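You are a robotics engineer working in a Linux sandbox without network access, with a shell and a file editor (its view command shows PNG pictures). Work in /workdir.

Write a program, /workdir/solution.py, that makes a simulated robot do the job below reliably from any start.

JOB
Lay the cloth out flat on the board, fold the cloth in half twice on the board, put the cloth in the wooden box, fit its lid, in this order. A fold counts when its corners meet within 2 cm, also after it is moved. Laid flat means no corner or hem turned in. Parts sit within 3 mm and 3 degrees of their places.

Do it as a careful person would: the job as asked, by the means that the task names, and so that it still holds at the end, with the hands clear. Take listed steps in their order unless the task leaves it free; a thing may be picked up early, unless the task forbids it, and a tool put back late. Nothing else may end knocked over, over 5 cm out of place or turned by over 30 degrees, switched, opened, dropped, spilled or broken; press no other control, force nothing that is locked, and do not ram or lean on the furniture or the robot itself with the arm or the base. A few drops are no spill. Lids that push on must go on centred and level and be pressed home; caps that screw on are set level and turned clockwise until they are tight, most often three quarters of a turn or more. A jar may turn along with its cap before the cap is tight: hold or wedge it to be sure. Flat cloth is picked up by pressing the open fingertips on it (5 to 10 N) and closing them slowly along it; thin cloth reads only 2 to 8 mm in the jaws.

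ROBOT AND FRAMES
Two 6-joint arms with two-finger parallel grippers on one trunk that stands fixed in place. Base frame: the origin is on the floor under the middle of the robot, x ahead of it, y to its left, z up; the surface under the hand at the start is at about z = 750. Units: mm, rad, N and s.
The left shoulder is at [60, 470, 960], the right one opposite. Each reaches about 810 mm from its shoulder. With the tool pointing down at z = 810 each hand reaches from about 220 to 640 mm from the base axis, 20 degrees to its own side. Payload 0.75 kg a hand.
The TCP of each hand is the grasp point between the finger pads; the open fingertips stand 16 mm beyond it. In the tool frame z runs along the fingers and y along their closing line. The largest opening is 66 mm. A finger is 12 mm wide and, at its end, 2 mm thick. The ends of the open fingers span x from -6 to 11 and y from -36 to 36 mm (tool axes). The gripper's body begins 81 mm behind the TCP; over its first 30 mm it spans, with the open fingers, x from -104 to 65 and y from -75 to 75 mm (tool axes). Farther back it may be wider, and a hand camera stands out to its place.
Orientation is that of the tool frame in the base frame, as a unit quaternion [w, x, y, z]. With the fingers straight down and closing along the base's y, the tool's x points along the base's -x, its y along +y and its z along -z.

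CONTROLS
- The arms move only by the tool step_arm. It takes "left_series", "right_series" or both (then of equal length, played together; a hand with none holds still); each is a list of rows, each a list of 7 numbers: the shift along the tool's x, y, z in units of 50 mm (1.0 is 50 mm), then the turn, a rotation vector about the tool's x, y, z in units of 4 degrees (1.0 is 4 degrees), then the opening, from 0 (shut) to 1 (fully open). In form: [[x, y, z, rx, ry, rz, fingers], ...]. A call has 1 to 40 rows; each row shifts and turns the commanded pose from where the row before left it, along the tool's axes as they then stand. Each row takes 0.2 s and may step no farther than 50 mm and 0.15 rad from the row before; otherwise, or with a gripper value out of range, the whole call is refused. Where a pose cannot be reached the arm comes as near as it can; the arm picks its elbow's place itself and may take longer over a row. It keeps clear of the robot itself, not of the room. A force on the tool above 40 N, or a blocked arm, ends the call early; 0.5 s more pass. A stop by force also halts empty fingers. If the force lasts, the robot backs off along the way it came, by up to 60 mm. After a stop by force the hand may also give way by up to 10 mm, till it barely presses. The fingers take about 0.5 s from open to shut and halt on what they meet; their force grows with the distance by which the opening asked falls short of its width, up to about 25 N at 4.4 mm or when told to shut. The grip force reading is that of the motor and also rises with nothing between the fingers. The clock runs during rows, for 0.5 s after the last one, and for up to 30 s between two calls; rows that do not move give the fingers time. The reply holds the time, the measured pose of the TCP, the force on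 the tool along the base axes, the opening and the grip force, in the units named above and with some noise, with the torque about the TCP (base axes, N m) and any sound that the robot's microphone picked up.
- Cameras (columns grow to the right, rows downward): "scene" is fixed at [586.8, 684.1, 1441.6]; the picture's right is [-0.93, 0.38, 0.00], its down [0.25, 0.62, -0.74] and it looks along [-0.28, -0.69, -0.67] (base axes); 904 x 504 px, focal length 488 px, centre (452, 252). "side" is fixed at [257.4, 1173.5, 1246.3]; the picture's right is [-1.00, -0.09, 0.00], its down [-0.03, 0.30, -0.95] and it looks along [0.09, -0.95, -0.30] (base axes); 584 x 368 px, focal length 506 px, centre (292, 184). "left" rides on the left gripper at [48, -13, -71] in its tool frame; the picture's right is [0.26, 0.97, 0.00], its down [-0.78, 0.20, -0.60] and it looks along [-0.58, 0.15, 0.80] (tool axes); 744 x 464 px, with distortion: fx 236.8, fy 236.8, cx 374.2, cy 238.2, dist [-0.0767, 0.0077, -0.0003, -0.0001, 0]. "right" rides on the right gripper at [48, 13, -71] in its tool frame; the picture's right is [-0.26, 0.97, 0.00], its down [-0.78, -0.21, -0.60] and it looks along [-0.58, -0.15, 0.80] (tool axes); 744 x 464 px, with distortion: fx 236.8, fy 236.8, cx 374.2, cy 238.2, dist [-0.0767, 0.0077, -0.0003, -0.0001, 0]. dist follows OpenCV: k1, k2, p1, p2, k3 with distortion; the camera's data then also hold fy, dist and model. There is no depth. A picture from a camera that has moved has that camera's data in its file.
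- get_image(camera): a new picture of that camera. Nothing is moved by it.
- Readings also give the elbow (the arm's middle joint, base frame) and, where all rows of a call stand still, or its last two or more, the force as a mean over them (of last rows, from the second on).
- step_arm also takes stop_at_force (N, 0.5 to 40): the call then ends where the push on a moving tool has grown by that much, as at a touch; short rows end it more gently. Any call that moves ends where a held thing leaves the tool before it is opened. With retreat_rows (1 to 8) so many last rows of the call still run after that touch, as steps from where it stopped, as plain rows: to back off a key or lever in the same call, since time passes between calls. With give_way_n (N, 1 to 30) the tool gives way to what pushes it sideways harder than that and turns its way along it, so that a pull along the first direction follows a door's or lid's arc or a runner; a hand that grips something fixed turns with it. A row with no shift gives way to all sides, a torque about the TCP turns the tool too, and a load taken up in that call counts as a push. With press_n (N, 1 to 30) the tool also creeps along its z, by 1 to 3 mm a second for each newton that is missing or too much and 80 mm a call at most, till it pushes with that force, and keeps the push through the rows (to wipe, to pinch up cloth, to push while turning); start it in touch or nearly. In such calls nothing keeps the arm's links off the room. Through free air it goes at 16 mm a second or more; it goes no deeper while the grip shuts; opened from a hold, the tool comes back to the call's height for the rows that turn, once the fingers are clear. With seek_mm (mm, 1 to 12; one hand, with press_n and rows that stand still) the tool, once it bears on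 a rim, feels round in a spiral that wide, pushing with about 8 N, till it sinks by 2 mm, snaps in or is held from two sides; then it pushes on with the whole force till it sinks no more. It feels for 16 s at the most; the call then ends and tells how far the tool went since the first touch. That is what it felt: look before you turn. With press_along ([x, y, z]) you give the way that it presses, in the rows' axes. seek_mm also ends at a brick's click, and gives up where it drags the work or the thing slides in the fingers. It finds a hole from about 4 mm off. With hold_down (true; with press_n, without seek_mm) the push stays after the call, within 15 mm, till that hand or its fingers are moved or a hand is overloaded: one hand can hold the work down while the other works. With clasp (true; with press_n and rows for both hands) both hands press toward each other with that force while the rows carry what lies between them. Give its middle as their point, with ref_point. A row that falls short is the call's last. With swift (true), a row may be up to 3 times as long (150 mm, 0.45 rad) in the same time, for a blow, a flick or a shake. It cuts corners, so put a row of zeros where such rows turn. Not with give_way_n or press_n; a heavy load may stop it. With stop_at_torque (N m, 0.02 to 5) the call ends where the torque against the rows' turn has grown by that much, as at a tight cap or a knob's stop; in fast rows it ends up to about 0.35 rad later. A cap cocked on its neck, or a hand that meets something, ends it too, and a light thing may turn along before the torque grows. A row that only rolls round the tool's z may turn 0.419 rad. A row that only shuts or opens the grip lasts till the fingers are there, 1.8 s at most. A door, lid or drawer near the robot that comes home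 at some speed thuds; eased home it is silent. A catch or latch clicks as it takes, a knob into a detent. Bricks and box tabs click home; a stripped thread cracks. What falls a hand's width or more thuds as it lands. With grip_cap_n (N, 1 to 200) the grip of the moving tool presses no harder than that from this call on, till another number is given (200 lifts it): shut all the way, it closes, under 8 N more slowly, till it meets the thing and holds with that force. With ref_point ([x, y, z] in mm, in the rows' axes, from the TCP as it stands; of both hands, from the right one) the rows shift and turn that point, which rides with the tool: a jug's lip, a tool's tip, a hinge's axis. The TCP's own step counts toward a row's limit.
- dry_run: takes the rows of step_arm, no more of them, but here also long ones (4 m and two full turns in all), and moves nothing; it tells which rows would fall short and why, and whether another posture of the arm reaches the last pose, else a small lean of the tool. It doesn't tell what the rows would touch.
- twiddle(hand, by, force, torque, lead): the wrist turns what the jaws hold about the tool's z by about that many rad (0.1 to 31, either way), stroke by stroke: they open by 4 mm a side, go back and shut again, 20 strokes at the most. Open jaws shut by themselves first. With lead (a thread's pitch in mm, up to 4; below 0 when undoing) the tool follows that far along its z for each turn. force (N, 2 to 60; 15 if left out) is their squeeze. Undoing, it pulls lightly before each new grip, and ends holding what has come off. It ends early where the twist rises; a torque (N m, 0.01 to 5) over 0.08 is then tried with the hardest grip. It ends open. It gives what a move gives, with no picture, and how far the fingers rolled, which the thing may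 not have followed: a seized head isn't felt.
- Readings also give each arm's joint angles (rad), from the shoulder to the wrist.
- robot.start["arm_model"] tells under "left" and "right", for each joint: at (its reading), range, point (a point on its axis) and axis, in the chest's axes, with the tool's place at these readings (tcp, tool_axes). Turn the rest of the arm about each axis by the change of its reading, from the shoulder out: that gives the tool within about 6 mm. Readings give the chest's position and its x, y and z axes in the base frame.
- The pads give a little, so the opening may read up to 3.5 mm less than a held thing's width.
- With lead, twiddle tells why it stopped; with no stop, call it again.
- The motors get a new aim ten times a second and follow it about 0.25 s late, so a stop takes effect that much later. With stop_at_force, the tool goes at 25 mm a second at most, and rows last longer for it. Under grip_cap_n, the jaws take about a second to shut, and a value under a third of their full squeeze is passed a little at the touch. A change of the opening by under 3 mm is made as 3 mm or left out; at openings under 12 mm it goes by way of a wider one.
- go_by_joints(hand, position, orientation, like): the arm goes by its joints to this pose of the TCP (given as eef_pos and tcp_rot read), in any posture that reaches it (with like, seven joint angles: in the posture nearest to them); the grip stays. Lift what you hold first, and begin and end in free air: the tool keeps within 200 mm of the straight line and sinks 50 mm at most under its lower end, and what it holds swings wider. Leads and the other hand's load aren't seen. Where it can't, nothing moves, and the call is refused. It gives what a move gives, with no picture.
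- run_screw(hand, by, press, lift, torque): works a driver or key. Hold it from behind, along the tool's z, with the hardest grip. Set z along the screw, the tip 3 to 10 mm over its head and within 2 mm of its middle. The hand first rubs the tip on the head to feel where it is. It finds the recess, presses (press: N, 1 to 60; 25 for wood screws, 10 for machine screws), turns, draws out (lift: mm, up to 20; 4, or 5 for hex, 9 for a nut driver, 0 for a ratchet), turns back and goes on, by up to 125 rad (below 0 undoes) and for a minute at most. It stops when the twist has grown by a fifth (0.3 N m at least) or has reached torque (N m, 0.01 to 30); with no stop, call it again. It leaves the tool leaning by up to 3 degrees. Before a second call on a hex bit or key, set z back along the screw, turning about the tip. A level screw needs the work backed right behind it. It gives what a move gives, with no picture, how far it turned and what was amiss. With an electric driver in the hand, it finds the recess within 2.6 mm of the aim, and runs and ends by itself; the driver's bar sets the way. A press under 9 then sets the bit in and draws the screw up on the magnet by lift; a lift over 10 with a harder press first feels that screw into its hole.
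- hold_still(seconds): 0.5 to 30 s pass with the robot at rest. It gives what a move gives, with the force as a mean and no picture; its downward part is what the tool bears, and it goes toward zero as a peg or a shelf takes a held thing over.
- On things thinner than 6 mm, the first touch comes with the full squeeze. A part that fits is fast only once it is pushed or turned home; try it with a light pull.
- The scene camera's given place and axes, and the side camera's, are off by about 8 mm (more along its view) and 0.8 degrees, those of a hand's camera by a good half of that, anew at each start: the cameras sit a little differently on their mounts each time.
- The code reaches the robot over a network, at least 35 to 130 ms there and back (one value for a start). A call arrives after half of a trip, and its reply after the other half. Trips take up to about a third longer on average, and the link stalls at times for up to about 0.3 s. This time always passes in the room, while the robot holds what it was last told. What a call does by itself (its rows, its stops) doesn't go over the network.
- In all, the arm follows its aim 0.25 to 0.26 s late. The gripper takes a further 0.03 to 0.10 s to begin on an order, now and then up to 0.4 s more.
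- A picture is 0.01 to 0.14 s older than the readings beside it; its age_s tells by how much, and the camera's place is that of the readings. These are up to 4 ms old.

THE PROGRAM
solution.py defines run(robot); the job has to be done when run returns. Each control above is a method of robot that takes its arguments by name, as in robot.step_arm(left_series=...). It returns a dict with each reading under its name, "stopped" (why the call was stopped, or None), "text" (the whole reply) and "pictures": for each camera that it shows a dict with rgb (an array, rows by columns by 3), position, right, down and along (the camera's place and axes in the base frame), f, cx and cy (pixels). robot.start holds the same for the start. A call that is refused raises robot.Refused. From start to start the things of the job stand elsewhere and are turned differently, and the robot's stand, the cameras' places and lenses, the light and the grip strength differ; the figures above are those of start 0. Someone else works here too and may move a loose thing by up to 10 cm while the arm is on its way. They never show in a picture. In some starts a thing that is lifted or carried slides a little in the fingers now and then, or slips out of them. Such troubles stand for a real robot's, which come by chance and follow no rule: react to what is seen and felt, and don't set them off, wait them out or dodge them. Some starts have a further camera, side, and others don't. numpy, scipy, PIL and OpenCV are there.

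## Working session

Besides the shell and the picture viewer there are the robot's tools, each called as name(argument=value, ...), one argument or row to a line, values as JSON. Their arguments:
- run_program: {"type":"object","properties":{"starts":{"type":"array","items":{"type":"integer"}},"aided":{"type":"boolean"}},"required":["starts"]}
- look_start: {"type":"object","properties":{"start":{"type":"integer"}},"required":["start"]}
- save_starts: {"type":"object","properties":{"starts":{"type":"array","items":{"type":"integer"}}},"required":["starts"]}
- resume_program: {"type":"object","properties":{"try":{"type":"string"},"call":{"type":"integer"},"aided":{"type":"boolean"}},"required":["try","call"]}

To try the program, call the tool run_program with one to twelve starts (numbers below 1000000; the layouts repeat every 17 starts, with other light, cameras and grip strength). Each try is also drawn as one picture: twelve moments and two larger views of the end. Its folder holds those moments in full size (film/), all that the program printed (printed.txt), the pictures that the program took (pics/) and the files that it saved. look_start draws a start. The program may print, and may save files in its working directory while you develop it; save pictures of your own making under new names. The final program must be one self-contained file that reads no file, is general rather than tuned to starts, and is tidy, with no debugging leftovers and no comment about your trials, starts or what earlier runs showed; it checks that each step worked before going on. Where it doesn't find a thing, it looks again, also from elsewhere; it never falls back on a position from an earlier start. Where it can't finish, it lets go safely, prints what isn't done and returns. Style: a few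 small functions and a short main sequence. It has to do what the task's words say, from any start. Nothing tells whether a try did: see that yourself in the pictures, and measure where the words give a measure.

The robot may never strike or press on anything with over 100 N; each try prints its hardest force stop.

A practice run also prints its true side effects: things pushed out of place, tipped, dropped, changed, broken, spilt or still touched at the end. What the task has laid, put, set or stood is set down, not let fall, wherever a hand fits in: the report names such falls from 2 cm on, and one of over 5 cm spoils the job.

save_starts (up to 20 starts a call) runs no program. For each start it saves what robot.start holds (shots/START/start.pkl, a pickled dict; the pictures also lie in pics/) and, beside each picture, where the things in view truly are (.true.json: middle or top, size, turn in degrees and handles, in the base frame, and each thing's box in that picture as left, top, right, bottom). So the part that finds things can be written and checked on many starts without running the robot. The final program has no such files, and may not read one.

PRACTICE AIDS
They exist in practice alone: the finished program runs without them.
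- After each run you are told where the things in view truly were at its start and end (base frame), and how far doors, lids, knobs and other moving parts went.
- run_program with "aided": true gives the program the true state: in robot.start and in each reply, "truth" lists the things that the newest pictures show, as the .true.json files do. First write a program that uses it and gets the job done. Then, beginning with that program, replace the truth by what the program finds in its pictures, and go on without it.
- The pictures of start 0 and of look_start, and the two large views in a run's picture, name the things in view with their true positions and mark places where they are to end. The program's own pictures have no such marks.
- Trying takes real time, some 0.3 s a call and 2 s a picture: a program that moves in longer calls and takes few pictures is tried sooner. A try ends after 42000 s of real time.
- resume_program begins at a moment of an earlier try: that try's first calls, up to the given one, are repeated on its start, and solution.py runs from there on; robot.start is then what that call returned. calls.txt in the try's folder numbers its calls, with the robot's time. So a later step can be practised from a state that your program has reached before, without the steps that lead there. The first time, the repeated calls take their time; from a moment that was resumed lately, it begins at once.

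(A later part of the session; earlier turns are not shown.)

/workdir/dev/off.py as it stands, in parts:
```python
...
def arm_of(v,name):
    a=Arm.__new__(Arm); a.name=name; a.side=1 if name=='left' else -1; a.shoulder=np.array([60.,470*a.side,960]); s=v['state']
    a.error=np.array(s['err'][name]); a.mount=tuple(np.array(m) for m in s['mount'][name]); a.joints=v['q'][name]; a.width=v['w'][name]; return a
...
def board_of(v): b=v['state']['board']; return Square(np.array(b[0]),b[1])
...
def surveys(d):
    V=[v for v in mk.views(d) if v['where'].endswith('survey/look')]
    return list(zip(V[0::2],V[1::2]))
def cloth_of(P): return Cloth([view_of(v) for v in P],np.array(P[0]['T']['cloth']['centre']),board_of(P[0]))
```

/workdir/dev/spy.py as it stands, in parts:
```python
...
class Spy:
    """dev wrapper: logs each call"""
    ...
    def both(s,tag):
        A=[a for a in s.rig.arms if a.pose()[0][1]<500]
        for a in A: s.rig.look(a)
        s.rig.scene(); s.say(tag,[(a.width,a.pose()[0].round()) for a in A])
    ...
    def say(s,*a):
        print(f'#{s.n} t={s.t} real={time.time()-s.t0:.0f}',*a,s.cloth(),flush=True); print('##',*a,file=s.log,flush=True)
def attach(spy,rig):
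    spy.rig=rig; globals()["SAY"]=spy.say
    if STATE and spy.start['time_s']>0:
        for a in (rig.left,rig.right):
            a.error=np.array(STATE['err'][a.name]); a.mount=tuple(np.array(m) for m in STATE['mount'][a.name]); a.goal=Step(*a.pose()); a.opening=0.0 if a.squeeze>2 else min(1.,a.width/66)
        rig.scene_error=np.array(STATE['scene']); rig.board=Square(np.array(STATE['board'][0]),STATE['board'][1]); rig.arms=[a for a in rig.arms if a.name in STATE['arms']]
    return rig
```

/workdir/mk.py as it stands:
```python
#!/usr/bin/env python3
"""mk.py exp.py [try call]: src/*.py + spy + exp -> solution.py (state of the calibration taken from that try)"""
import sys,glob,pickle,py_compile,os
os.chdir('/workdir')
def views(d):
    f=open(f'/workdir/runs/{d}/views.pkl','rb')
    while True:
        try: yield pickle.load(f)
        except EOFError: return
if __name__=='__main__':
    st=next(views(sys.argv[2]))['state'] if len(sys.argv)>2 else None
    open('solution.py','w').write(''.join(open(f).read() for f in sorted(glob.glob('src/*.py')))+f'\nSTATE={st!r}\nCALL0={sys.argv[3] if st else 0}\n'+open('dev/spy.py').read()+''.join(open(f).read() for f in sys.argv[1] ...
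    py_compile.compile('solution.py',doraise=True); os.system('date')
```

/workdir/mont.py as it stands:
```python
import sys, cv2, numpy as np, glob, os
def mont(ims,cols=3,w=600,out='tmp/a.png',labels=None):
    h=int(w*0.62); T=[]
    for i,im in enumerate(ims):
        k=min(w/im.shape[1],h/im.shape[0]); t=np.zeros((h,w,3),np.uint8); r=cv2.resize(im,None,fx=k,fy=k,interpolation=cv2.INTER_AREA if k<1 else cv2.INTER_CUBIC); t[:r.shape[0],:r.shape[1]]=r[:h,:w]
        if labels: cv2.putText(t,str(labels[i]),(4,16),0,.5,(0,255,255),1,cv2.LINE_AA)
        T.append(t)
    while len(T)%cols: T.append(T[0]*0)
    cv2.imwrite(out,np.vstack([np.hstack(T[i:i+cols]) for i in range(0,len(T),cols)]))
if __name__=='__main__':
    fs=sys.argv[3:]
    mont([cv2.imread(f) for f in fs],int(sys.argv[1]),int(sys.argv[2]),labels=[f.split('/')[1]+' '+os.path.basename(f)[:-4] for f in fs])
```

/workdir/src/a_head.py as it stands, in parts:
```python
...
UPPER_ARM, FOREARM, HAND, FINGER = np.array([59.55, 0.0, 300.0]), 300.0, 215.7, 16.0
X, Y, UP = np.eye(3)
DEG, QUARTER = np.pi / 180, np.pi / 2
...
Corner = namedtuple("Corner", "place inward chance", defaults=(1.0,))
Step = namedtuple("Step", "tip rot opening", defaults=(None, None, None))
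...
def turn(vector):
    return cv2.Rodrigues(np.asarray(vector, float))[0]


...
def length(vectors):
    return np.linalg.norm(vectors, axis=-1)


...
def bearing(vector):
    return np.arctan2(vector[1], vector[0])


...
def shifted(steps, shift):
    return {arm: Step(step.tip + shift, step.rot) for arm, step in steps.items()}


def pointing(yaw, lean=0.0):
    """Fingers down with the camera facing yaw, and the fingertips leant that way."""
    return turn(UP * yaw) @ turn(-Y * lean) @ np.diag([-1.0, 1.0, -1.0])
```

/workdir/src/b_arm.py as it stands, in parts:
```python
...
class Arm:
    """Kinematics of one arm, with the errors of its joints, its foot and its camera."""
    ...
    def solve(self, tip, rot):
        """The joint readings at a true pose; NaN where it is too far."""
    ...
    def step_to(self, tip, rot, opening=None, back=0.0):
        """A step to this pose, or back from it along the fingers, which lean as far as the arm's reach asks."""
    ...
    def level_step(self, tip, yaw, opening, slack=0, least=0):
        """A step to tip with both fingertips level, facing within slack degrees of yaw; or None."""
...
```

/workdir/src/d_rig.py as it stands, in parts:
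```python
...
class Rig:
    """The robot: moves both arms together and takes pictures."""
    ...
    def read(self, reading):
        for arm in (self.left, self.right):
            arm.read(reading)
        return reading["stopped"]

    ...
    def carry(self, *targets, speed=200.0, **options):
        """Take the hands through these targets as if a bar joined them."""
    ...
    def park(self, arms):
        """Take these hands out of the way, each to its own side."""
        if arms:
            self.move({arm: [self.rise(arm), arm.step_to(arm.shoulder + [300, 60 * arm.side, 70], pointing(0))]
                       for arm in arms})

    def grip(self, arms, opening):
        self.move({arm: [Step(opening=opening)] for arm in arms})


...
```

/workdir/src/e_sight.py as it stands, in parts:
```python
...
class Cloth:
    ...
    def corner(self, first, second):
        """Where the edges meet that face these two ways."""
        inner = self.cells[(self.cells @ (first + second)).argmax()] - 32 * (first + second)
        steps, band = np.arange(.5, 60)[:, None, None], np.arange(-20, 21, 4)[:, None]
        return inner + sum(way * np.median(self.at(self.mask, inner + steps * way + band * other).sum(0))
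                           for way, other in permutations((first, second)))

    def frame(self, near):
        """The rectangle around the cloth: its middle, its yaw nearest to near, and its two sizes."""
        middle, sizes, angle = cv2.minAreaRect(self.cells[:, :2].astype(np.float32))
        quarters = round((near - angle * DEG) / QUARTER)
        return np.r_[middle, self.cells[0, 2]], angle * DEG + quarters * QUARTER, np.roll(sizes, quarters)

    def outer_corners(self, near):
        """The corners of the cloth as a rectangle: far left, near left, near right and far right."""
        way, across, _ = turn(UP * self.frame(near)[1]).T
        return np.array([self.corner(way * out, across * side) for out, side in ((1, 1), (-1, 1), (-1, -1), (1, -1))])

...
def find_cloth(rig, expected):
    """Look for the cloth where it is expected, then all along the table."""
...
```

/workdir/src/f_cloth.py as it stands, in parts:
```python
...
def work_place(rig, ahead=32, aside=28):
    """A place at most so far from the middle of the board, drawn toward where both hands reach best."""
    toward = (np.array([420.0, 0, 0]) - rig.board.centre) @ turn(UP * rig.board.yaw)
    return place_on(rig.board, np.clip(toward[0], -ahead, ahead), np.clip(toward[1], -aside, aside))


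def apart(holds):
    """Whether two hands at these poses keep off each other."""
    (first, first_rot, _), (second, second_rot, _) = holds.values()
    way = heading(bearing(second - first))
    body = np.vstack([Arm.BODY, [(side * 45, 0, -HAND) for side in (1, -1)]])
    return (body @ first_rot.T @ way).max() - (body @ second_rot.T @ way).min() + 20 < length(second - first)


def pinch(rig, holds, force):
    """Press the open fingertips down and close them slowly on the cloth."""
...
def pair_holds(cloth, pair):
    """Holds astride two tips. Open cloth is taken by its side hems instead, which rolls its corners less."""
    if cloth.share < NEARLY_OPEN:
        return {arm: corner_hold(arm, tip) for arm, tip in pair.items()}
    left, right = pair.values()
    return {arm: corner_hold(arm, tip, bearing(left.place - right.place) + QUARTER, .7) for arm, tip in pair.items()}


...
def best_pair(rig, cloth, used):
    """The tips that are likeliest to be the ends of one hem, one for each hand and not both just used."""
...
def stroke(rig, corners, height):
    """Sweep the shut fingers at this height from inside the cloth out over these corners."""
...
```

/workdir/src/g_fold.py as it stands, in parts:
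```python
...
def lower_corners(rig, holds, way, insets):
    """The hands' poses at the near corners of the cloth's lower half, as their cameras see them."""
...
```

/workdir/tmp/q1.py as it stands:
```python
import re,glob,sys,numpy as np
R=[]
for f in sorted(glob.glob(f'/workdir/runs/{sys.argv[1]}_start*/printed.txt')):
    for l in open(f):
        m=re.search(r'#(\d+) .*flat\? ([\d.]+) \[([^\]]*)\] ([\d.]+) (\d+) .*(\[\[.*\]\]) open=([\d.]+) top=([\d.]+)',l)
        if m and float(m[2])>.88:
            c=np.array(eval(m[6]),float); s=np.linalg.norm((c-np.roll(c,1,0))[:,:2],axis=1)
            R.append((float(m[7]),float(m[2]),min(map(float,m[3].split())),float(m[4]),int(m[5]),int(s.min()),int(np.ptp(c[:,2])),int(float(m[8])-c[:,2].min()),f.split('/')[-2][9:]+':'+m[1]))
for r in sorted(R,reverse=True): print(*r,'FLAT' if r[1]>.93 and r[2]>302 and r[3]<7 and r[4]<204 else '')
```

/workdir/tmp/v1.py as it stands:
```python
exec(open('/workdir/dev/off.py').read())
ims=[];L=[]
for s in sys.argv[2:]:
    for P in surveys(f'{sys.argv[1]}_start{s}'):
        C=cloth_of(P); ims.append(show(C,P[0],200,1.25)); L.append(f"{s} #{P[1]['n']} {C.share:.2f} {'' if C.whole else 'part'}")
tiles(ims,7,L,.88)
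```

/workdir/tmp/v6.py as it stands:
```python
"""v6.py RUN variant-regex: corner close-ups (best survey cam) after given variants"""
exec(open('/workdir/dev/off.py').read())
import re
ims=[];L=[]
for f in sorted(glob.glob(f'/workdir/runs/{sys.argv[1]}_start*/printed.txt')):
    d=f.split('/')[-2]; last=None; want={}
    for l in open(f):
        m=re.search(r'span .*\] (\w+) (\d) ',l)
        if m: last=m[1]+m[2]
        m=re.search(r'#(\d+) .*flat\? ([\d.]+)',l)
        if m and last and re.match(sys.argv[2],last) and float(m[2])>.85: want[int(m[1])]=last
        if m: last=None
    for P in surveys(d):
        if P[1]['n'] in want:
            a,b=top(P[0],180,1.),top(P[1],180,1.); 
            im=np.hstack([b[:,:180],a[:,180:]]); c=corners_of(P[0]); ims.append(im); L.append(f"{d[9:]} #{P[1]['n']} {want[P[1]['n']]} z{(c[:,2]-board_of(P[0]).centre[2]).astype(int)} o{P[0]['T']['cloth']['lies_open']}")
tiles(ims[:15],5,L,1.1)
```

```bash
cd /workdir && python3 tmp/q1.py 050 | awk '$1>=0.97' | paste - - | expand -t 60; python3 tmp/v6.py 050 Sm
```

```text
1.0 1.01 314.0 1.5 198 311 5 6 3:101 FLAT                   1.0 1.0 307.0 25.5 173 276 5 9 16:330 
0.99 1.02 315.0 17.6 211 289 4 10 12:212                    0.99 1.01 315.0 14.1 188 293 5 10 12:281 
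0.99 1.01 313.0 24.1 168 288 4 12 12:354                    0.99 1.0 309.0 13.8 200 292 6 15 12:304 
0.99 1.0 304.0 13.2 187 271 6 15 12:189                     0.99 0.99 314.0 17.2 186 294 2 9 5:313 
0.99 0.99 311.0 17.7 199 297 1 9 5:290                      0.98 1.01 312.0 16.1 188 289 6 9 12:331 
0.98 1.01 307.0 14.9 210 292 9 14 12:166                    0.98 1.01 307.0 13.0 217 283 5 14 12:258 
0.98 1.0 308.0 18.3 188 283 9 10 12:319                     0.98 1.0 300.0 8.9 190 283 8 15 12:272 
0.98 0.99 306.0 13.6 185 272 6 15 12:143                    0.98 0.99 304.0 15.7 204 296 1 13 5:244 
0.98 0.99 297.0 15.3 211 289 12 16 12:157                   0.98 0.99 295.0 16.9 220 284 6 17 5:336 
0.98 0.99 293.0 22.3 194 268 6 14 16:248                    0.98 0.98 310.0 3.2 180 308 10 10 0:95 FLAT
0.98 0.98 308.0 14.6 175 290 20 20 5:214                    0.98 0.98 308.0 7.0 187 306 10 12 2:298 
0.97 1.0 300.0 21.9 192 267 4 7 16:170                      0.97 1.0 298.0 14.8 211 291 6 16 12:203 
0.97 1.0 295.0 23.0 192 268 4 7 16:182                      0.97 0.99 307.0 34.8 189 264 13 13 16:115 
0.97 0.99 307.0 32.5 189 264 14 14 16:106                   0.97 0.99 306.0 19.8 188 274 16 16 1:281 
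0.97 0.99 298.0 25.4 197 280 7 15 12:345                    0.97 0.99 298.0 22.7 190 266 4 13 16:152 
0.97 0.99 298.0 4.2 194 297 10 15 3:92                      0.97 0.99 294.0 32.9 192 265 2 14 16:206 
0.97 0.98 310.0 8.9 187 300 18 18 10:210                    0.97 0.98 308.0 3.2 179 305 11 11 0:86 FLAT
0.97 0.98 302.0 12.5 187 268 8 14 5:191                     0.97 0.98 300.0 9.5 187 289 5 15 5:136 
0.97 0.98 296.0 24.3 184 276 5 18 16:318                    0.97 0.98 296.0 22.0 197 262 5 15 16:138 
0.97 0.98 294.0 16.6 196 289 16 16 5:281                    0.97 0.98 294.0 12.9 203 264 8 14 15:122 
0.97 0.98 290.0 14.1 194 259 15 15 1:307                    0.97 0.98 287.0 10.0 188 261 13 15 1:258 
0.97 0.97 301.0 10.8 182 288 5 14 5:145                     0.97 0.97 300.0 17.8 183 282 2 15 5:304 
0.97 0.97 300.0 7.5 181 300 11 14 2:289                     0.97 0.97 296.0 24.2 216 270 4 14 15:303 
0.97 0.97 280.0 3.2 194 277 8 17 15:113                     0.97 0.97 279.0 6.0 205 269 15 21 5:267 
```

View /workdir/tmp/a.png

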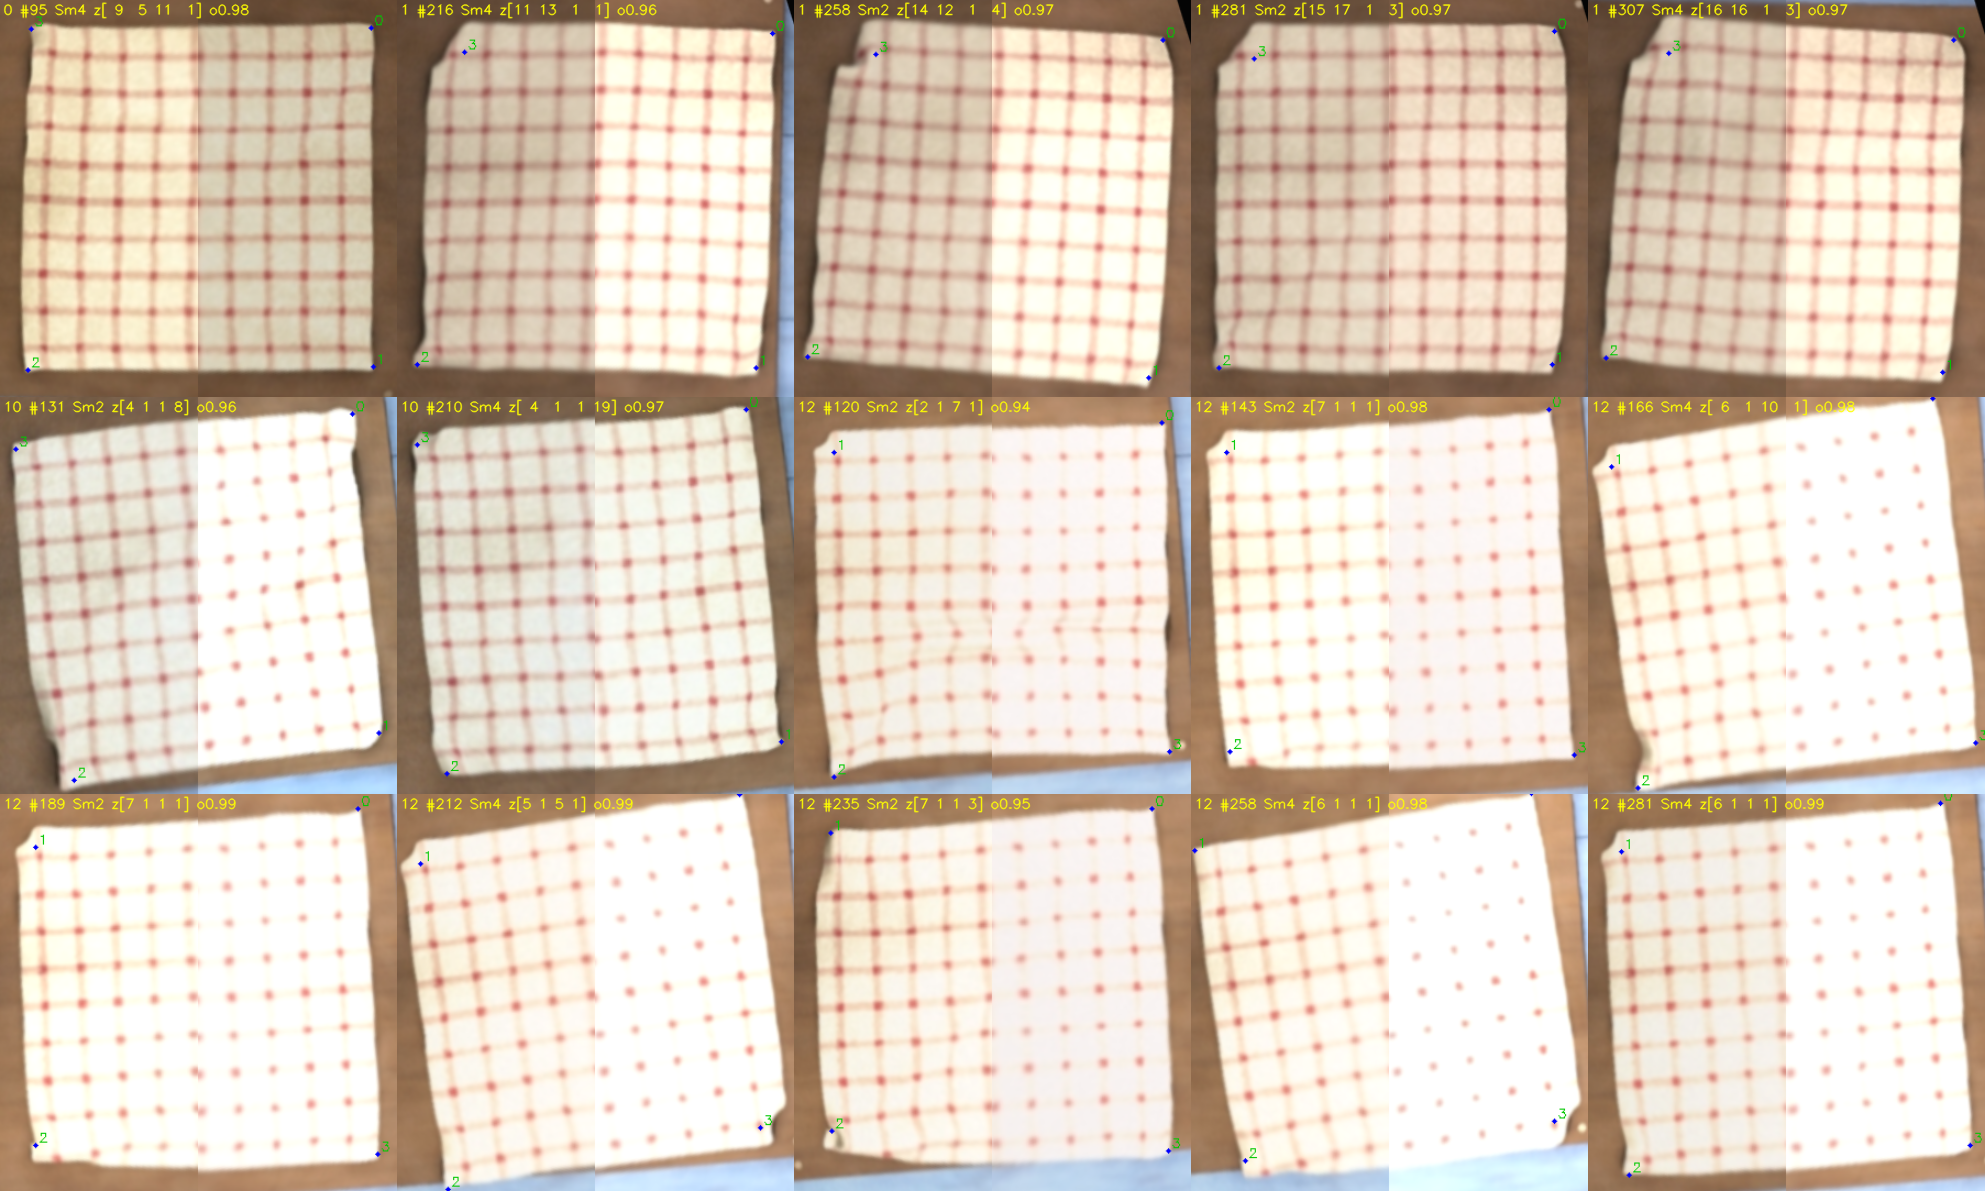

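```bash
cd /workdir; python3 tmp/v1.py 050 6 && ./lg 050_start14 150 172 | cut -c1-200 | head -70
```

```text
150 spread/stretch_out/lay_down/carry t=321.6 
 l [621.1 21.2 1076.3] e=[-0.2 0.8 -0.5] F=[-9.2, 8.4, -2.2] w=2.7 g=20.2 lean=-7
 r [612.1 -168.4 1080.1] e=[0.5 -0.9 3.3] F=[-4.5, -0.7, 0.0] w=3.9 g=19.4 lean=-30
151 spread/stretch_out/lay_down/carry t=327.6 
 l [279.8 36.4 764.2] e=[0.1 -1.6 0.8] F=[4.6, -9.2, -4.4] w=2.7 g=20.1 lean=6
 r [271.1 -148.4 765.8] e=[1. 1.4 2.5] F=[4.1, 5.2, -4.3] w=3.9 g=19.4 lean=6
 NEAR 38
152 spread/stretch_out/grip t=328.8 
 l [279.8 36.3 765.3] e=[0. -1.7 2. ] F=[3.7, -8.5, -3.8] w=66.0 g=0.1 lean=6
 r [271.4 -147.6 766.3] e=[1.3 2.2 3. ] F=[3.5, 5.4, -3.6] w=66.0 g=0.0 lean=6
 NEAR 38
153 spread/find_cloth/survey t=335.1 
 l [416.2 128.6 1125.3] e=[-0.5 1.8 0. ] F=[1.4, -2.7, -2.8] w=66.0 g=0.1 lean=16
 r [418.4 -254.6 1125.5] e=[1.6 -1.4 0.2] F=[1.9, 0.6, -3.0] w=66.0 g=0.0 lean=16
154 pic left spread/find_cloth/survey/look
155 pic right spread/find_cloth/survey/look
## flat? 0.72 [286. 287. 212. 260.] 19.9 196 [0.97, 0.97, 0.81, 0.54]
156 spread/stretch_out/pinch t=339.7 
 l [524.1 55.4 891.3] e=[-3.2 4.8 24. ] F=[-3.7, 4.6, 1.3] w=66.0 g=0.1 lean=31
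 r [276.7 33.3 885.4] e=[14.6 -7.3 18. ] F=[-2.5, -4.8, 1.0] w=66.0 g=0.1 lean=6
 TEXT left hand out of reach, approached as far as the arm can: row 19 (row 19: the arm would meet the other arm; short by 9.0 mm and 0.07 rad)
157 go_by_joints spread/stretch_out/pinch/anchor t=340.5 
 l [524.3 54.9 891.9] e=[0.2 -0.5 0.6] F=[6.4, -8.9, 0.0] w=66.0 g=0.0 lean=31
158 go_by_joints spread/stretch_out/pinch/anchor t=341.2 
 r [277.2 33.8 885.3] e=[0.5 0.5 -0. ] F=[1.8, 4.2, 0.8] w=66.0 g=0.1 lean=6
159 spread/stretch_out/pinch t=342.2 
 l [524.9 53.9 887. ] e=[-2.4 3.4 19.6] F=[2.0, -1.8, 2.3] w=66.0 g=0.0 lean=33
 r [270.5 37.8 878.1] e=[8.4 -2.8 10.7] F=[-3.8, -9.1, 0.8] w=66.0 g=0.1 lean=6
 TEXT left hand out of reach, approached as far as the arm can: row 1 (row 1: the arm would meet the other arm; short by 11.0 mm and 0.035 rad)
160 go_by_joints spread/stretch_out/pinch/anchor t=343.0 
 l [524.2 53.7 885.9] e=[-0.7 -0.3 -1.1] F=[7.3, -10.8, -0.6] w=66.0 g=0.1 lean=32
161 go_by_joints spread/stretch_out/pinch/anchor t=343.8 
 r [271.8 38.4 878.3] e=[1.2 0.6 0.2] F=[1.6, 4.4, -0.2] w=66.0 g=0.0 lean=6
162 spread/stretch_out/pinch t=344.7 
 l [527.4 48. 878.8] e=[0.1 -2.6 11.5] F=[-1.5, 2.8, 1.7] w=66.0 g=0.0 lean=35
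 r [262.5 42.2 870.5] e=[0.4 1.6 3.2] F=[-1.8, -4.7, 0.1] w=66.0 g=0.0 lean=6
 TEXT left hand out of reach, approached as far as the arm can: row 2 (row 2: the arm would meet the other arm; short by 4.0 mm and 0.017 rad)
163 spread/stretch_out/pinch t=346.9 
 l [525.9 50. 773.5] e=[-1.4 -0.6 9.2] F=[-6.6, 8.4, 3.2] w=66.0 g=0.1 lean=35
 r [261.9 41.7 766.9] e=[-0.2 1.1 2.6] F=[0.6, 0.7, 1.9] w=66.0 g=0.1 lean=6
164 go_by_joints spread/stretch_out/pinch/anchor t=347.7 
 l [525.5 49.8 772.9] e=[-0.4 -0.1 -0.6] F=[-2.0, 4.6, -2.1] w=66.0 g=0.2 lean=35
165 go_by_joints spread/stretch_out/pinch/anchor t=348.4 
 r [262.2 41.3 766.3] e=[0.3 -0.4 -0.6] F=[3.4, 7.0, -1.9] w=66.0 g=0.0 lean=6
166 spread/stretch_out/pinch t=349.2 
 l [528. 49.8 767. ] e=[0.7 -0.8 2.6] F=[-6.8, 10.8, 2.5] w=66.0 g=0.1 lean=36
 r [261.6 42.1 766.4] e=[-0.4 1.5 2.1] F=[-0.4, -0.9, 2.0] w=66.0 g=0.0 lean=6
167 spread/stretch_out/pinch/press t=351.4 
 l [532.4 44.8 758.5] e=[5.2 -5.8 -5.8] F=[-9.5, 9.3, 10.1] w=66.0 g=0.1 lean=37
 r [264.7 40.5 755.4] e=[2.7 -0.1 -9. ] F=[-3.0, -6.6, 13.1] w=66.0 g=0.2 lean=6
168 spread/stretch_out/pinch/press t=353.3 stopped in row 4 (right hand): the held thing left the tool; the commanded pose is now the measured one
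 l [534.2 42.6 759.2] e=[1.7 -2.2 0.7] F=[-4.0, 6.8, 1.3] w=48.9 g=1.2 lean=37
 r [264.5 39.2 756.6] e=[-0.3 -1.3 1.2] F=[1.0, 2.8, 4.5] w=49.2 g=2.2 lean=6
169 spread/stretch_out/pinch/press t=355.1 stopped in row 1 (right hand): the held thing left the tool; the commanded pose is now the measured one
 l [538.5 37.8 759.7] e=[4.3 -4.8 0.5] F=[3.9, -5.5, 1.2] w=3.0 g=23.1 lean=37
 r [266.4 38.9 756.7] e=[1.9 -0.3 0. ] F=[0.2, 0.1, 4.5] w=21.0 g=2.6 lean=6
170 spread/stretch_out/pinch/press t=356.7 
 l [540.2 35.5 760. ] e=[1.7 -2.3 0.3] F=[-7.4, 8.6, 7.1] w=3.0 g=19.7 lean=38
 r [266.4 39.9 756.2] e=[0.1 0.9 -0.5] F=[-1.3, -2.6, 9.7] w=2.1 g=20.7 lean=6
171 go_by_joints spread/stretch_out/carry/anchor t=357.5 
 l [539.6 35.2 759.7] e=[-0.6 -0.4 -0.3] F=[3.5, -4.7, -2.4] w=3.0 g=20.5 lean=37
172 spread/stretch_out/carry t=358.5 
 l [539.3 35.2 787. ] e=[-0.8 -0.4 -173. ] F=[9.7, -12.5, -4.0] w=3.0 g=20.2 lean=37
 r [267. 40.2 757.5] e=[0.5 0.4 -198.7] F=[-2.5, -6.7, 0.0] w=1.8 g=20.3 lean=6
 TEXT right hand out of reach, approached as far as the arm can: row 1 (row 1: the arm would meet the other arm; short by 27.0 mm and 0.017 rad)
```

View /workdir/tmp/a.png

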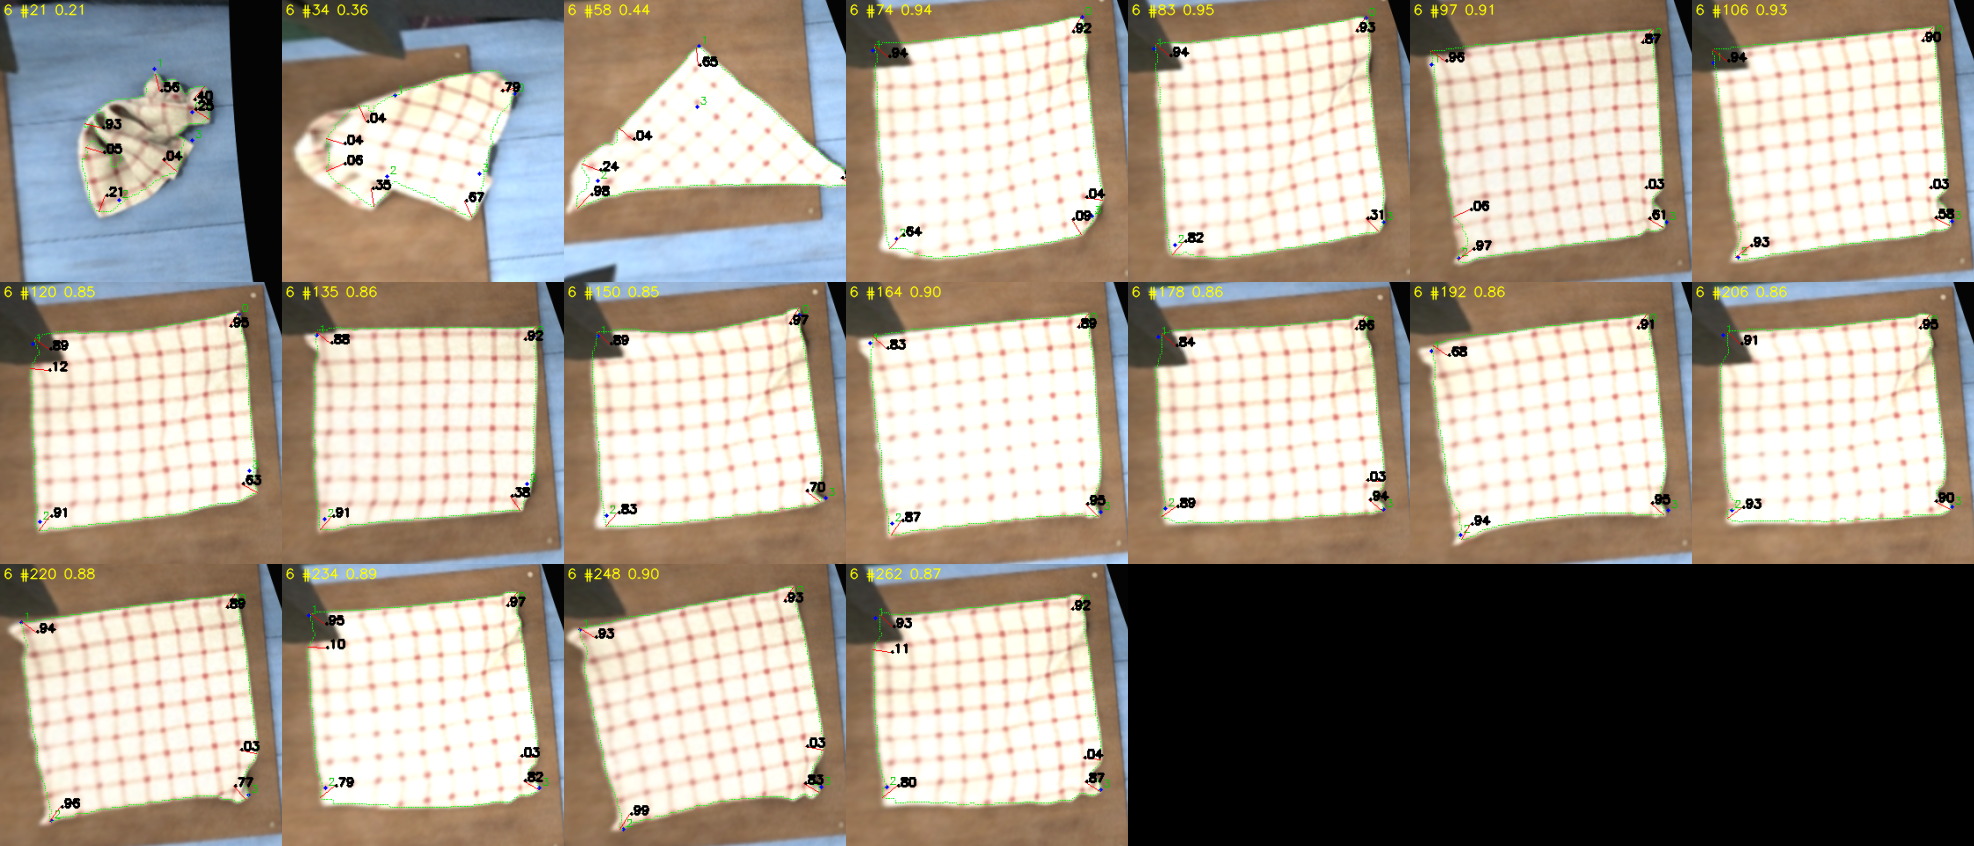

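```bash
cd /workdir && grep -l "meet the other" runs/04[5-9]*/log.txt runs/050*/log.txt; grep -h -A3 "^[0-9]" runs/050_start{1,16}/log.txt | grep -B3 "TEXT.*out of reach" | cut -c1-220 | head -20; cat > tmp/g1.py <<'E'
exec(open('/workdir/dev/off.py').read())
from scipy.spatial.distance import cdist
class R: pass
def bones(arm,h):
    q=arm.solve(h.tip,h.rot)+arm.error[:6]; w=h.tip-h.rot[:,2]*HAND; e=arm.shoulder+turn(UP*q[0])@turn(Y*q[1])@UPPER_ARM
    return np.linspace(w,e,12)
for d in sorted(glob.glob('/workdir/runs/050*')):
  d=d.split('/')[-1]
  for P in surveys(d):
    if P[0]['T']['cloth']['lies_open']>.78: continue
    C=cloth_of(P); r=R(); r.left,r.right=arm_of(P[0],'left'),arm_of(P[0],'right'); r.board=board_of(P[0])
    p=best_pair(r,C,np.zeros((1,3)))
    if p:
        H=pair_holds(C,p); G=[]
        for up in (0,110,200):
            try: h={a:a.step_to(x.tip+UP*up,x.rot) for a,x in H.items()}
            except Trouble: G.append(-1); continue
            (a,ha),(b,hb)=h.items(); G.append(int(min(cdist(ha.tip+Arm.BODY@ha.rot.T,bones(b,hb)).min(),cdist(hb.tip+Arm.BODY@hb.rot.T,bones(a,ha)).min())))
        G.append(int(cdist(bones(a,ha),bones(b,hb)).min()))
        if min(G)<150: print(d,P[1]['n'],G,[x.tip[:2].round() for x in H.values()])
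E
python3 tmp/g1.py
```

```text
runs/050_start14/log.txt
158  spread/smooth/stroke t=344.2 
     l [238.2 131.8 743.8] e=[  7.7  -7.8 -37.5] F=[-2.6, 6.0, 2.2] w=6.4 g=0.1 lean=-9
     r [ 296.7 -182.4  746.1] e=[  1.7   1.6 -35.2] F=[3.5, 6.4, -4.4] w=6.4 g=0.0 lean=0
     TEXT left hand out of reach, approached as far as the arm can: row 14 (row 14: the arm would meet the robot's body; short by 8.0 mm and 0.035 rad)
--
161  spread/smooth/stroke t=346.6 
     l [237.5 134.1 743.8] e=[  6.9  -5.5 -37.6] F=[1.3, -0.9, -0.4] w=6.4 g=0.1 lean=-10
     r [ 296.4 -182.7  745.4] e=[  1.4   1.2 -36. ] F=[-0.7, 0.6, 1.9] w=6.4 g=0.1 lean=0
     TEXT left hand out of reach, approached as far as the arm can: row 1 (row 1: the arm would meet the robot's body; short by 7.0 mm and 0.017 rad)
--
164  spread/smooth/stroke t=349.0 
     l [237.5 134.1 743.8] e=[  6.9  -5.5 -37.6] F=[0.5, -2.4, -0.8] w=6.4 g=0.0 lean=-10
     r [ 295.8 -183.5  744.5] e=[  0.8   0.5 -36.9] F=[-0.3, -0.7, 2.3] w=6.4 g=0.0 lean=0
     TEXT left hand out of reach, approached as far as the arm can: row 1 (row 1: the arm would meet the robot's body; short by 6.0 mm and 0.017 rad)
--
176  spread/smooth/stroke t=370.8 
     l [238.6 138.4 742.3] e=[  6.4  -2.8 -39. ] F=[2.2, -3.0, -0.8] w=6.0 g=0.0 lean=-7
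     r [ 297.6 -182.1  746. ] e=[  3.    0.8 -35.4] F=[4.5, 5.1, -3.5] w=5.7 g=0.1 lean=1
     TEXT left hand out of reach, approached as far as the arm can: row 14 (row 14: the arm would meet the robot's body; short by 7.0 mm and 0.035 rad)
--
050_start0 51 [138, 141, 147, 222] [array([490.,  51.]), array([ 392., -126.])]
050_start0 137 [115, 102, 79, 124] [array([279., -41.]), array([560., -52.])]
050_start0 154 [152, 134, 110, 151] [array([542.,  66.]), array([252.,  52.])]
050_start0 167 [135, 112, 87, 133] [array([541.,  60.]), array([254.,  51.])]
050_start1 115 [128, 125, 127, 227] [array([382., -85.]), array([ 536., -169.])]
050_start10 252 [114, 100, 77, 118] [array([567.,  44.]), array([275.,  47.])]
050_start10 269 [167, 148, 127, 163] [array([543.,  88.]), array([254.,  55.])]
050_start14 35 [140, 140, 140, 211] [array([376.,  78.]), array([ 415., -119.])]
050_start2 340 [122, 106, 74, 132] [array([571.,  70.]), array([282.,  69.])]
050_start2 357 [141, 124, 100, 133] [array([550.,  74.]), array([262.,  51.])]
050_start2 370 [139, 122, 98, 130] [array([550.,  73.]), array([264.,  52.])]
050_start3 58 [135, 136, 139, 194] [array([580., 141.]), array([384., -42.])]
050_start3 145 [134, 108, 84, 143] [array([271., -65.]), array([559., -73.])]
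050_start3 175 [129, 101, 71, 141] [array([261., -86.]), array([554., -75.])]
050_start8 34 [131, 131, 139, 208] [array([425.,  24.]), array([ 340., -152.])]
```

```bash
cd /workdir && for s in 0 3 2 10; do echo "== $s"; ./pp 050_start$s | awk '/pinched/{f=1} f' | cut -c1-230 | grep -v "^ "| head -24; done
```

```text
== 0
#108 t=226.3 pinched [(3.3,([284,87,752])),(11.1,([ 287,-191,751]))] [[278,97,774],[560,111,756],[566,-201,762],[282,-199,757]] o0.92 ^774.0
#114 t=239.4 lower [([309.7,97.8,751.2]),([ 307.7,-186.2,751.2])] [[424,104,851],[305,116,753],[306,-196,751],[424,-192,833]] o0.6 ^851.0
#118 t=243.2 laid [(2.1,([333,97,762])),(11.1,([ 332,-185,761]))] [[329,107,784],[303,116,753],[306,-196,751],[328,-193,767]] o0.51 ^784.0
#123 t=248.7 check [385. -43] [156. 318] 0.5 [[306,112,767],[302,116,753],[305,-196,751],[311,-188,754]] o0.51 ^767.0
#137 t=273.7 check [424. 14] [323. 158] 0.5 [[263,-52,763],[259,-53,752],[574,-64,751],[568,-58,754]] o0.5 ^766.0
#154 t=303.0 check [400. -3] [323. 158] 0.49 [[247,-82,763],[243,-84,752],[554,-70,751],[547,-64,754]] o0.5 ^766.0
#167 t=339.6 check [400. -6] [321. 156] 0.49 [[247,-82,763],[243,-84,752],[556,-71,751],[549,-65,754]] o0.5 ^766.0
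#180 t=363.1 pinched [(3.9,([548,46,753])),(9.3,([546,-51,753]))] [[271,-76,763],[267,-79,752],[550,-48,751],[550,-52,766]] o0.46 ^778.0
#185 t=368.6 lower [([270.1,42.6,751.2]),([269.1,-72. ,751.2])] [[271,-75,763],[268,-79,751],[429,-20,772],[378,-67,845]] o0.25 ^854.0
#189 t=370.6 laid [(3.3,([322,43,780])),(9.3,([322,-69,780]))] [[271,-75,764],[268,-79,751],[405,-21,771],[326,-70,792]] o0.22 ^801.0
#194 t=373.5 open [(66,([323,45,823])),(65.4,([323,-69,822]))] [[270,-74,763],[268,-79,751],[406,-20,769],[348,-64,758]] o0.22 ^803.0
#199 t=382.0 stroked [(6.3,([281,45,765])),(7.2,([279,-72,765]))] [[269,-83,763],[268,-88,751],[369,13,775],[329,-45,756]] o0.22 ^799.0
#205 t=389.5 check [311. 7] [149. 162] 0.21 [[269,-83,759],[270,-88,751],[370,13,774],[331,-48,756]] o0.22 ^797.0
#222 t=418.2 fit [-0.2 -0.9 -2.6 -0.3] 241 [ 301.7 -421.9 782.9] -1.7 [[269,-83,759],[270,-88,751],[370,13,774],[331,-48,756]] o0.22 ^797.0
#228 t=428.6 fit [ 0.1 -0.5 -2.9 0.2] 250 [ 560.8 -422.8 751.4] 16.0 [[269,-83,759],[270,-88,751],[370,13,774],[331,-48,756]] o0.22 ^797.0
#237 t=448.5 pinched [(3.3,([285,-71,749]))] [[277,-81,775],[280,-78,752],[373,14,773],[333,-51,760]] o0.2 ^796.0
#242 t=459.0 fit [-0.1 -0.1 3.6 0. ] 87 [ 298.6 -423.3 790.1] -1.6 [[362,-359,1022],[365,-358,999],[413,-312,786],[414,-370,1002]] o0.11 ^1029.0
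#245 t=465.0 in [(3.6,([ 236,-484,767]))] [[224,-489,792],[229,-488,770],[402,-348,785],[280,-487,763]] o0.25 ^805.0
#255 t=479.2 fit [-0.2 -0.9 -1.7 -0.4] 232 [ 301.8 -421.8 784.7] -1.8 [[219,-495,756],[224,-481,751],[402,-348,784],[287,-491,758]] o0.26 ^795.0
#261 t=489.8 fit [ 0.1 -0.5 -1.9 0.2] 241 [ 561.3 -422.2 753.3] 16.1 [[219,-495,756],[224,-481,751],[402,-348,784],[287,-491,758]] o0.26 ^795.0
#263 t=492.2 fit [ 0. -0. 0.1 -0. ] 55 [ 561.5 -422.7 753.4] 16.0 [[219,-495,756],[224,-481,751],[402,-348,784],[287,-491,758]] o0.26 ^795.0
#267 t=497.7 gripped [(26.4,([ 562,-422,756]))] [[219,-495,756],[224,-481,751],[402,-348,784],[287,-491,758]] o0.26 ^795.0
#270 t=500.5 fit [ 0.3 -0.1 -0.2 -0.1] 12 [ 560.7 -423.6 838. ] 15.4 [[219,-495,756],[224,-481,751],[402,-348,784],[287,-491,758]] o0.26 ^795.0
#275 t=524.2 ('sought',([-3.5,-7.4,0.3]),np.float64(39.124037199345025)) [(26.4,([ 298,-429,795]))] [[216,-504,756],[217,-487,751],[399,-349,767],[287,-499,758]] o0.27 ^782.0
== 3
#116 t=234.9 pinched [(3.6,([300,44,752])),(4.2,([ 292,-241,754]))] [[295,56,751],[292,-256,759],[573,-267,756],[573,46,751]] o0.93 ^771.0
#122 t=247.8 lower [([363.4,16.1,753. ]),([ 325.6,-263.9,753. ])] [[434,41,827],[430,-272,836],[327,-279,757],[330,31,762]] o0.56 ^848.0
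#126 t=251.1 laid [(2.7,([389,16,763])),(2.5,([ 349,-265,764]))] [[384,28,761],[350,-280,769],[310,-289,753],[333,23,762]] o0.51 ^781.0
#131 t=256.6 check [ 401. -134] [165. 323] 0.52 [[373,30,754],[319,-274,755],[309,-288,757],[333,24,761]] o0.52 ^770.0
#145 t=281.4 check [413. -10] [332. 160] 0.51 [[248,-64,758],[556,-80,754],[570,-91,756],[257,-86,757]] o0.5 ^768.0
#162 t=310.2 check [405. -25] [333. 161] 0.51 [[246,-95,759],[553,-82,756],[568,-92,756],[258,-115,758]] o0.51 ^768.0
#175 t=347.0 check [401. -21] [330. 164] 0.52 [[240,-85,758],[550,-80,755],[565,-90,757],[254,-110,758]] o0.52 ^768.0
#188 t=368.8 pinched [(4.9,([550,37,755])),(7.4,([562,-71,753]))] [[264,-90,758],[562,-67,756],[561,-85,762],[279,-115,758]] o0.48 ^772.0
#193 t=373.9 lower [([268.5,22.2,753. ]),([266.1,-86. ,753. ])] [[264,-90,758],[383,-80,836],[386,-98,843],[279,-115,758]] o0.3 ^848.0
#197 t=376.0 laid [(4.8,([320,25,782])),(7.2,([319,-84,781]))] [[263,-91,758],[291,-70,765],[318,-97,788],[279,-116,758]] o0.27 ^797.0
#202 t=378.6 open [(65.9,([321,24,826])),(65.9,([319,-82,825]))] [[263,-91,758],[291,-76,757],[290,-102,769],[279,-116,759]] o0.27 ^779.0
#207 t=386.3 stroked [(5.5,([278,23,768])),(7.4,([275,-87,766]))] [[263,-91,758],[291,-76,756],[288,-103,762],[279,-116,759]] o0.27 ^775.0
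#213 t=393.6 check [348. -28] [172. 165] 0.27 [[264,-89,760],[291,-76,756],[288,-103,760],[278,-115,757]] o0.27 ^774.0
#230 t=419.2 fit [-0.2 -0.8 0.2 -0.2] 243 [ 362.1 -491.5 790.3] -1.1 [[264,-89,760],[291,-76,756],[288,-103,760],[278,-115,757]] o0.27 ^774.0
#236 t=429.5 fit [-0.1 -0.4 -0.2 0.2] 232 [ 608.6 -522.2 758.6] 1.1 [[264,-89,760],[291,-76,756],[288,-103,760],[278,-115,757]] o0.27 ^774.0
#245 t=449.4 pinched [(4.8,([289,-91,752]))] [[279,-100,759],[296,-79,779],[285,-97,763],[272,-105,757]] o0.23 ^785.0
#250 t=459.6 fit [-0.1 0. 0.7 -0. ] 94 [ 360.2 -491.4 791.7] -1.1 [[422,-433,1012],[450,-408,1027],[427,-430,1016],[418,-440,1000]] o0.14 ^1036.0
#253 t=465.8 in [(2.9,([ 297,-552,770]))] [[286,-560,773],[314,-540,792],[292,-557,777],[282,-568,761]] o0.22 ^797.0
#263 t=484.2 fit [-0.2 -0.7 0.4 -0.2] 230 [ 361.2 -490.5 790.8] -0.9 [[271,-560,774],[303,-544,782],[291,-566,769],[285,-563,752]] o0.23 ^786.0
#269 t=494.5 fit [-0.1 -0.4 0.3 0.2] 233 [ 609. -522. 759.6] 1.2 [[271,-560,774],[303,-544,782],[291,-566,769],[285,-563,752]] o0.23 ^786.0
#271 t=496.6 fit [-0.1 0. -0.5 -0.1] 48 [ 607.3 -521.7 758.6] 0.7 [[271,-560,774],[303,-544,782],[291,-566,769],[285,-563,752]] o0.23 ^786.0
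#275 t=502.3 gripped [(26.6,([ 610,-523,759]))] [[271,-560,774],[303,-544,782],[291,-566,769],[285,-563,752]] o0.23 ^786.0
#278 t=504.9 fit [ 0.5 0. -0.3 -0.3] 5 [ 608.1 -520.7 846.9] -0.5 [[271,-560,774],[303,-544,782],[291,-566,769],[285,-563,752]] o0.23 ^786.0
#283 t=528.0 ('sought',([3.9,8.2,0.8]),np.float64(39.688372536148904)) [(26.4,([ 364,-483,798]))] [[270,-552,768],[302,-537,778],[292,-560,765],[288,-563,753]] o0.24 ^782.0
== 2
#311 t=649.9 pinched [(3.8,([283,132,740])),(2.3,([ 288,-141,740]))] [[572,151,740],[285,137,740],[288,-165,740],[568,-162,750]] o0.93 ^755.0
#317 t=663.2 lower [([310.9,131.6,739.4]),([ 315.2,-149.5,739.4])] [[313,145,742],[432,139,818],[430,-165,815],[326,-167,740]] o0.55 ^831.0
#321 t=666.9 laid [(3.4,([334,130,752])),(2.3,([ 339,-149,750]))] [[312,145,742],[336,136,752],[339,-173,749],[319,-168,740]] o0.5 ^767.0
#326 t=672.5 check [390. -11] [156. 319] 0.49 [[311,145,742],[328,134,745],[331,-173,747],[317,-168,740]] o0.51 ^761.0
#340 t=696.4 check [428. 10] [324. 156] 0.49 [[269,-67,741],[282,-54,742],[589,-58,747],[582,-72,740]] o0.5 ^759.0
#357 t=725.8 check [412. 3] [325. 156] 0.49 [[259,-86,741],[271,-72,742],[577,-53,747],[571,-67,740]] o0.5 ^759.0
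#370 t=763.0 check [413. 3] [324. 157] 0.49 [[260,-86,740],[271,-72,742],[578,-53,748],[572,-67,740]] o0.5 ^759.0
#376 t=773.1 TROUBLE [65.4,65.7] [[260,-86,740],[271,-72,742],[578,-53,748],[572,-67,740]] o0.5 ^759.0
the edge of the cloth is out of reach
#377 t=774.2 Traceback (most recent call last):
<run_path>.Trouble: the cloth could not be folded and put away
== 10
#223 t=490.0 pinched [(2.4,([267,120,745])),(2,([ 280,-154,745]))] [[263,140,763],[537,156,742],[556,-148,742],[284,-145,758]] o0.91 ^763.0
#229 t=502.9 lower [([309.7,129.8,744.4]),([ 329.4,-150.9,744.4])] [[417,152,840],[319,147,752],[340,-152,758],[442,-133,834]] o0.58 ^840.0
#233 t=506.2 laid [(2.3,([332,130,755])),(2,([ 352,-147,756]))] [[330,149,774],[316,146,754],[338,-161,746],[356,-138,770]] o0.5 ^774.0
#238 t=511.5 check [393. -2] [160. 316] 0.49 [[312,144,762],[315,146,754],[336,-157,752],[332,-144,760]] o0.5 ^762.0
#252 t=534.9 check [421. -13] [326. 158] 0.5 [[268,-83,760],[266,-79,751],[572,-85,750],[559,-87,759]] o0.5 ^760.0
#269 t=563.2 check [405. 11] [323. 159] 0.5 [[261,-79,761],[260,-76,752],[564,-42,751],[553,-46,759]] o0.5 ^761.0
#282 t=599.7 check [406. 11] [323. 159] 0.5 [[262,-78,761],[260,-76,752],[565,-45,751],[553,-48,759]] o0.5 ^761.0
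#288 t=609.4 TROUBLE [66,65.9] [[262,-78,761],[260,-76,752],[565,-45,751],[553,-48,759]] o0.5 ^761.0
the edge of the cloth is out of reach
#289 t=610.2 Traceback (most recent call last):
<run_path>.Trouble: the cloth could not be folded and put away
```

```bash
cd /workdir
cat > dev/e21.py <<'E'
P={}
def fold_b(rig, cloth):
    way, across, _ = turn(UP * cloth.frame(rig.board.yaw)[1]).T
    holds={}
    for arm in rig.arms:
        side=across*arm.side
        holds[arm]=arm.level_step(cloth.corner(-way,side)+(way-side)*16, bearing(way*.6-side), 1.0, least=27)
    SAY('apart',apart(holds))
    pinch(rig,holds,7); rig.robot.both('pinched')
    span = length(rig.left.goal.tip - rig.right.goal.tip)
    middle = {arm: Step(work_place(rig) + way*20+ across * arm.side * span / 2, pointing(bearing(-across*arm.side),30*DEG)) for arm, hold in holds.items()}
    rig.carry(shifted(holds, UP * 120), shifted(middle, UP * 330 - way * 160))
    rig.robot.both('hung')
    rig.carry(*(shifted(middle, way * ahead + UP * up) for ahead, up in (
        (-145, 290), (-60, 255), (20, 205), (90, 145), (150, 75), (110, 85), (60, 92), (10, 78))), speed=130)
    ends = lower_corners(rig, holds, way, (16, 16))
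    rig.carry(*(shifted(ends, way * short + UP * up) for short, up in ((40, 40), (20, 22), (16, 14))), speed=60)
    rig.robot.both('laid')
    rig.grip(holds, .6)
    rig.carry(shifted(ends, way * 16 + UP * 70))
    rig.robot.both('open')
def run(robot):
    spy=Spy(robot); rig=attach(spy,Rig(spy))
    try:
        cloth=find_cloth(rig,work_place(rig)); spy.say('start')
        fold_b(rig,cloth)
        cloth=find_cloth(rig,work_place(rig))
        rig.park([rig.left]); c=cloth.outer_corners(rig.board.yaw)[2]
        stroke(rig,{rig.right:Corner(c,bearing(cloth.cells.mean(0)-c))},9)
        cloth=find_cloth(rig,work_place(rig)); spy.say('stroked')
    except Exception: import traceback; spy.say(traceback.format_exc()[-700:])
    print(' '*3000)
E
./mk.py dev/e21.py 039_start2 173
```

```text
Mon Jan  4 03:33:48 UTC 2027
```

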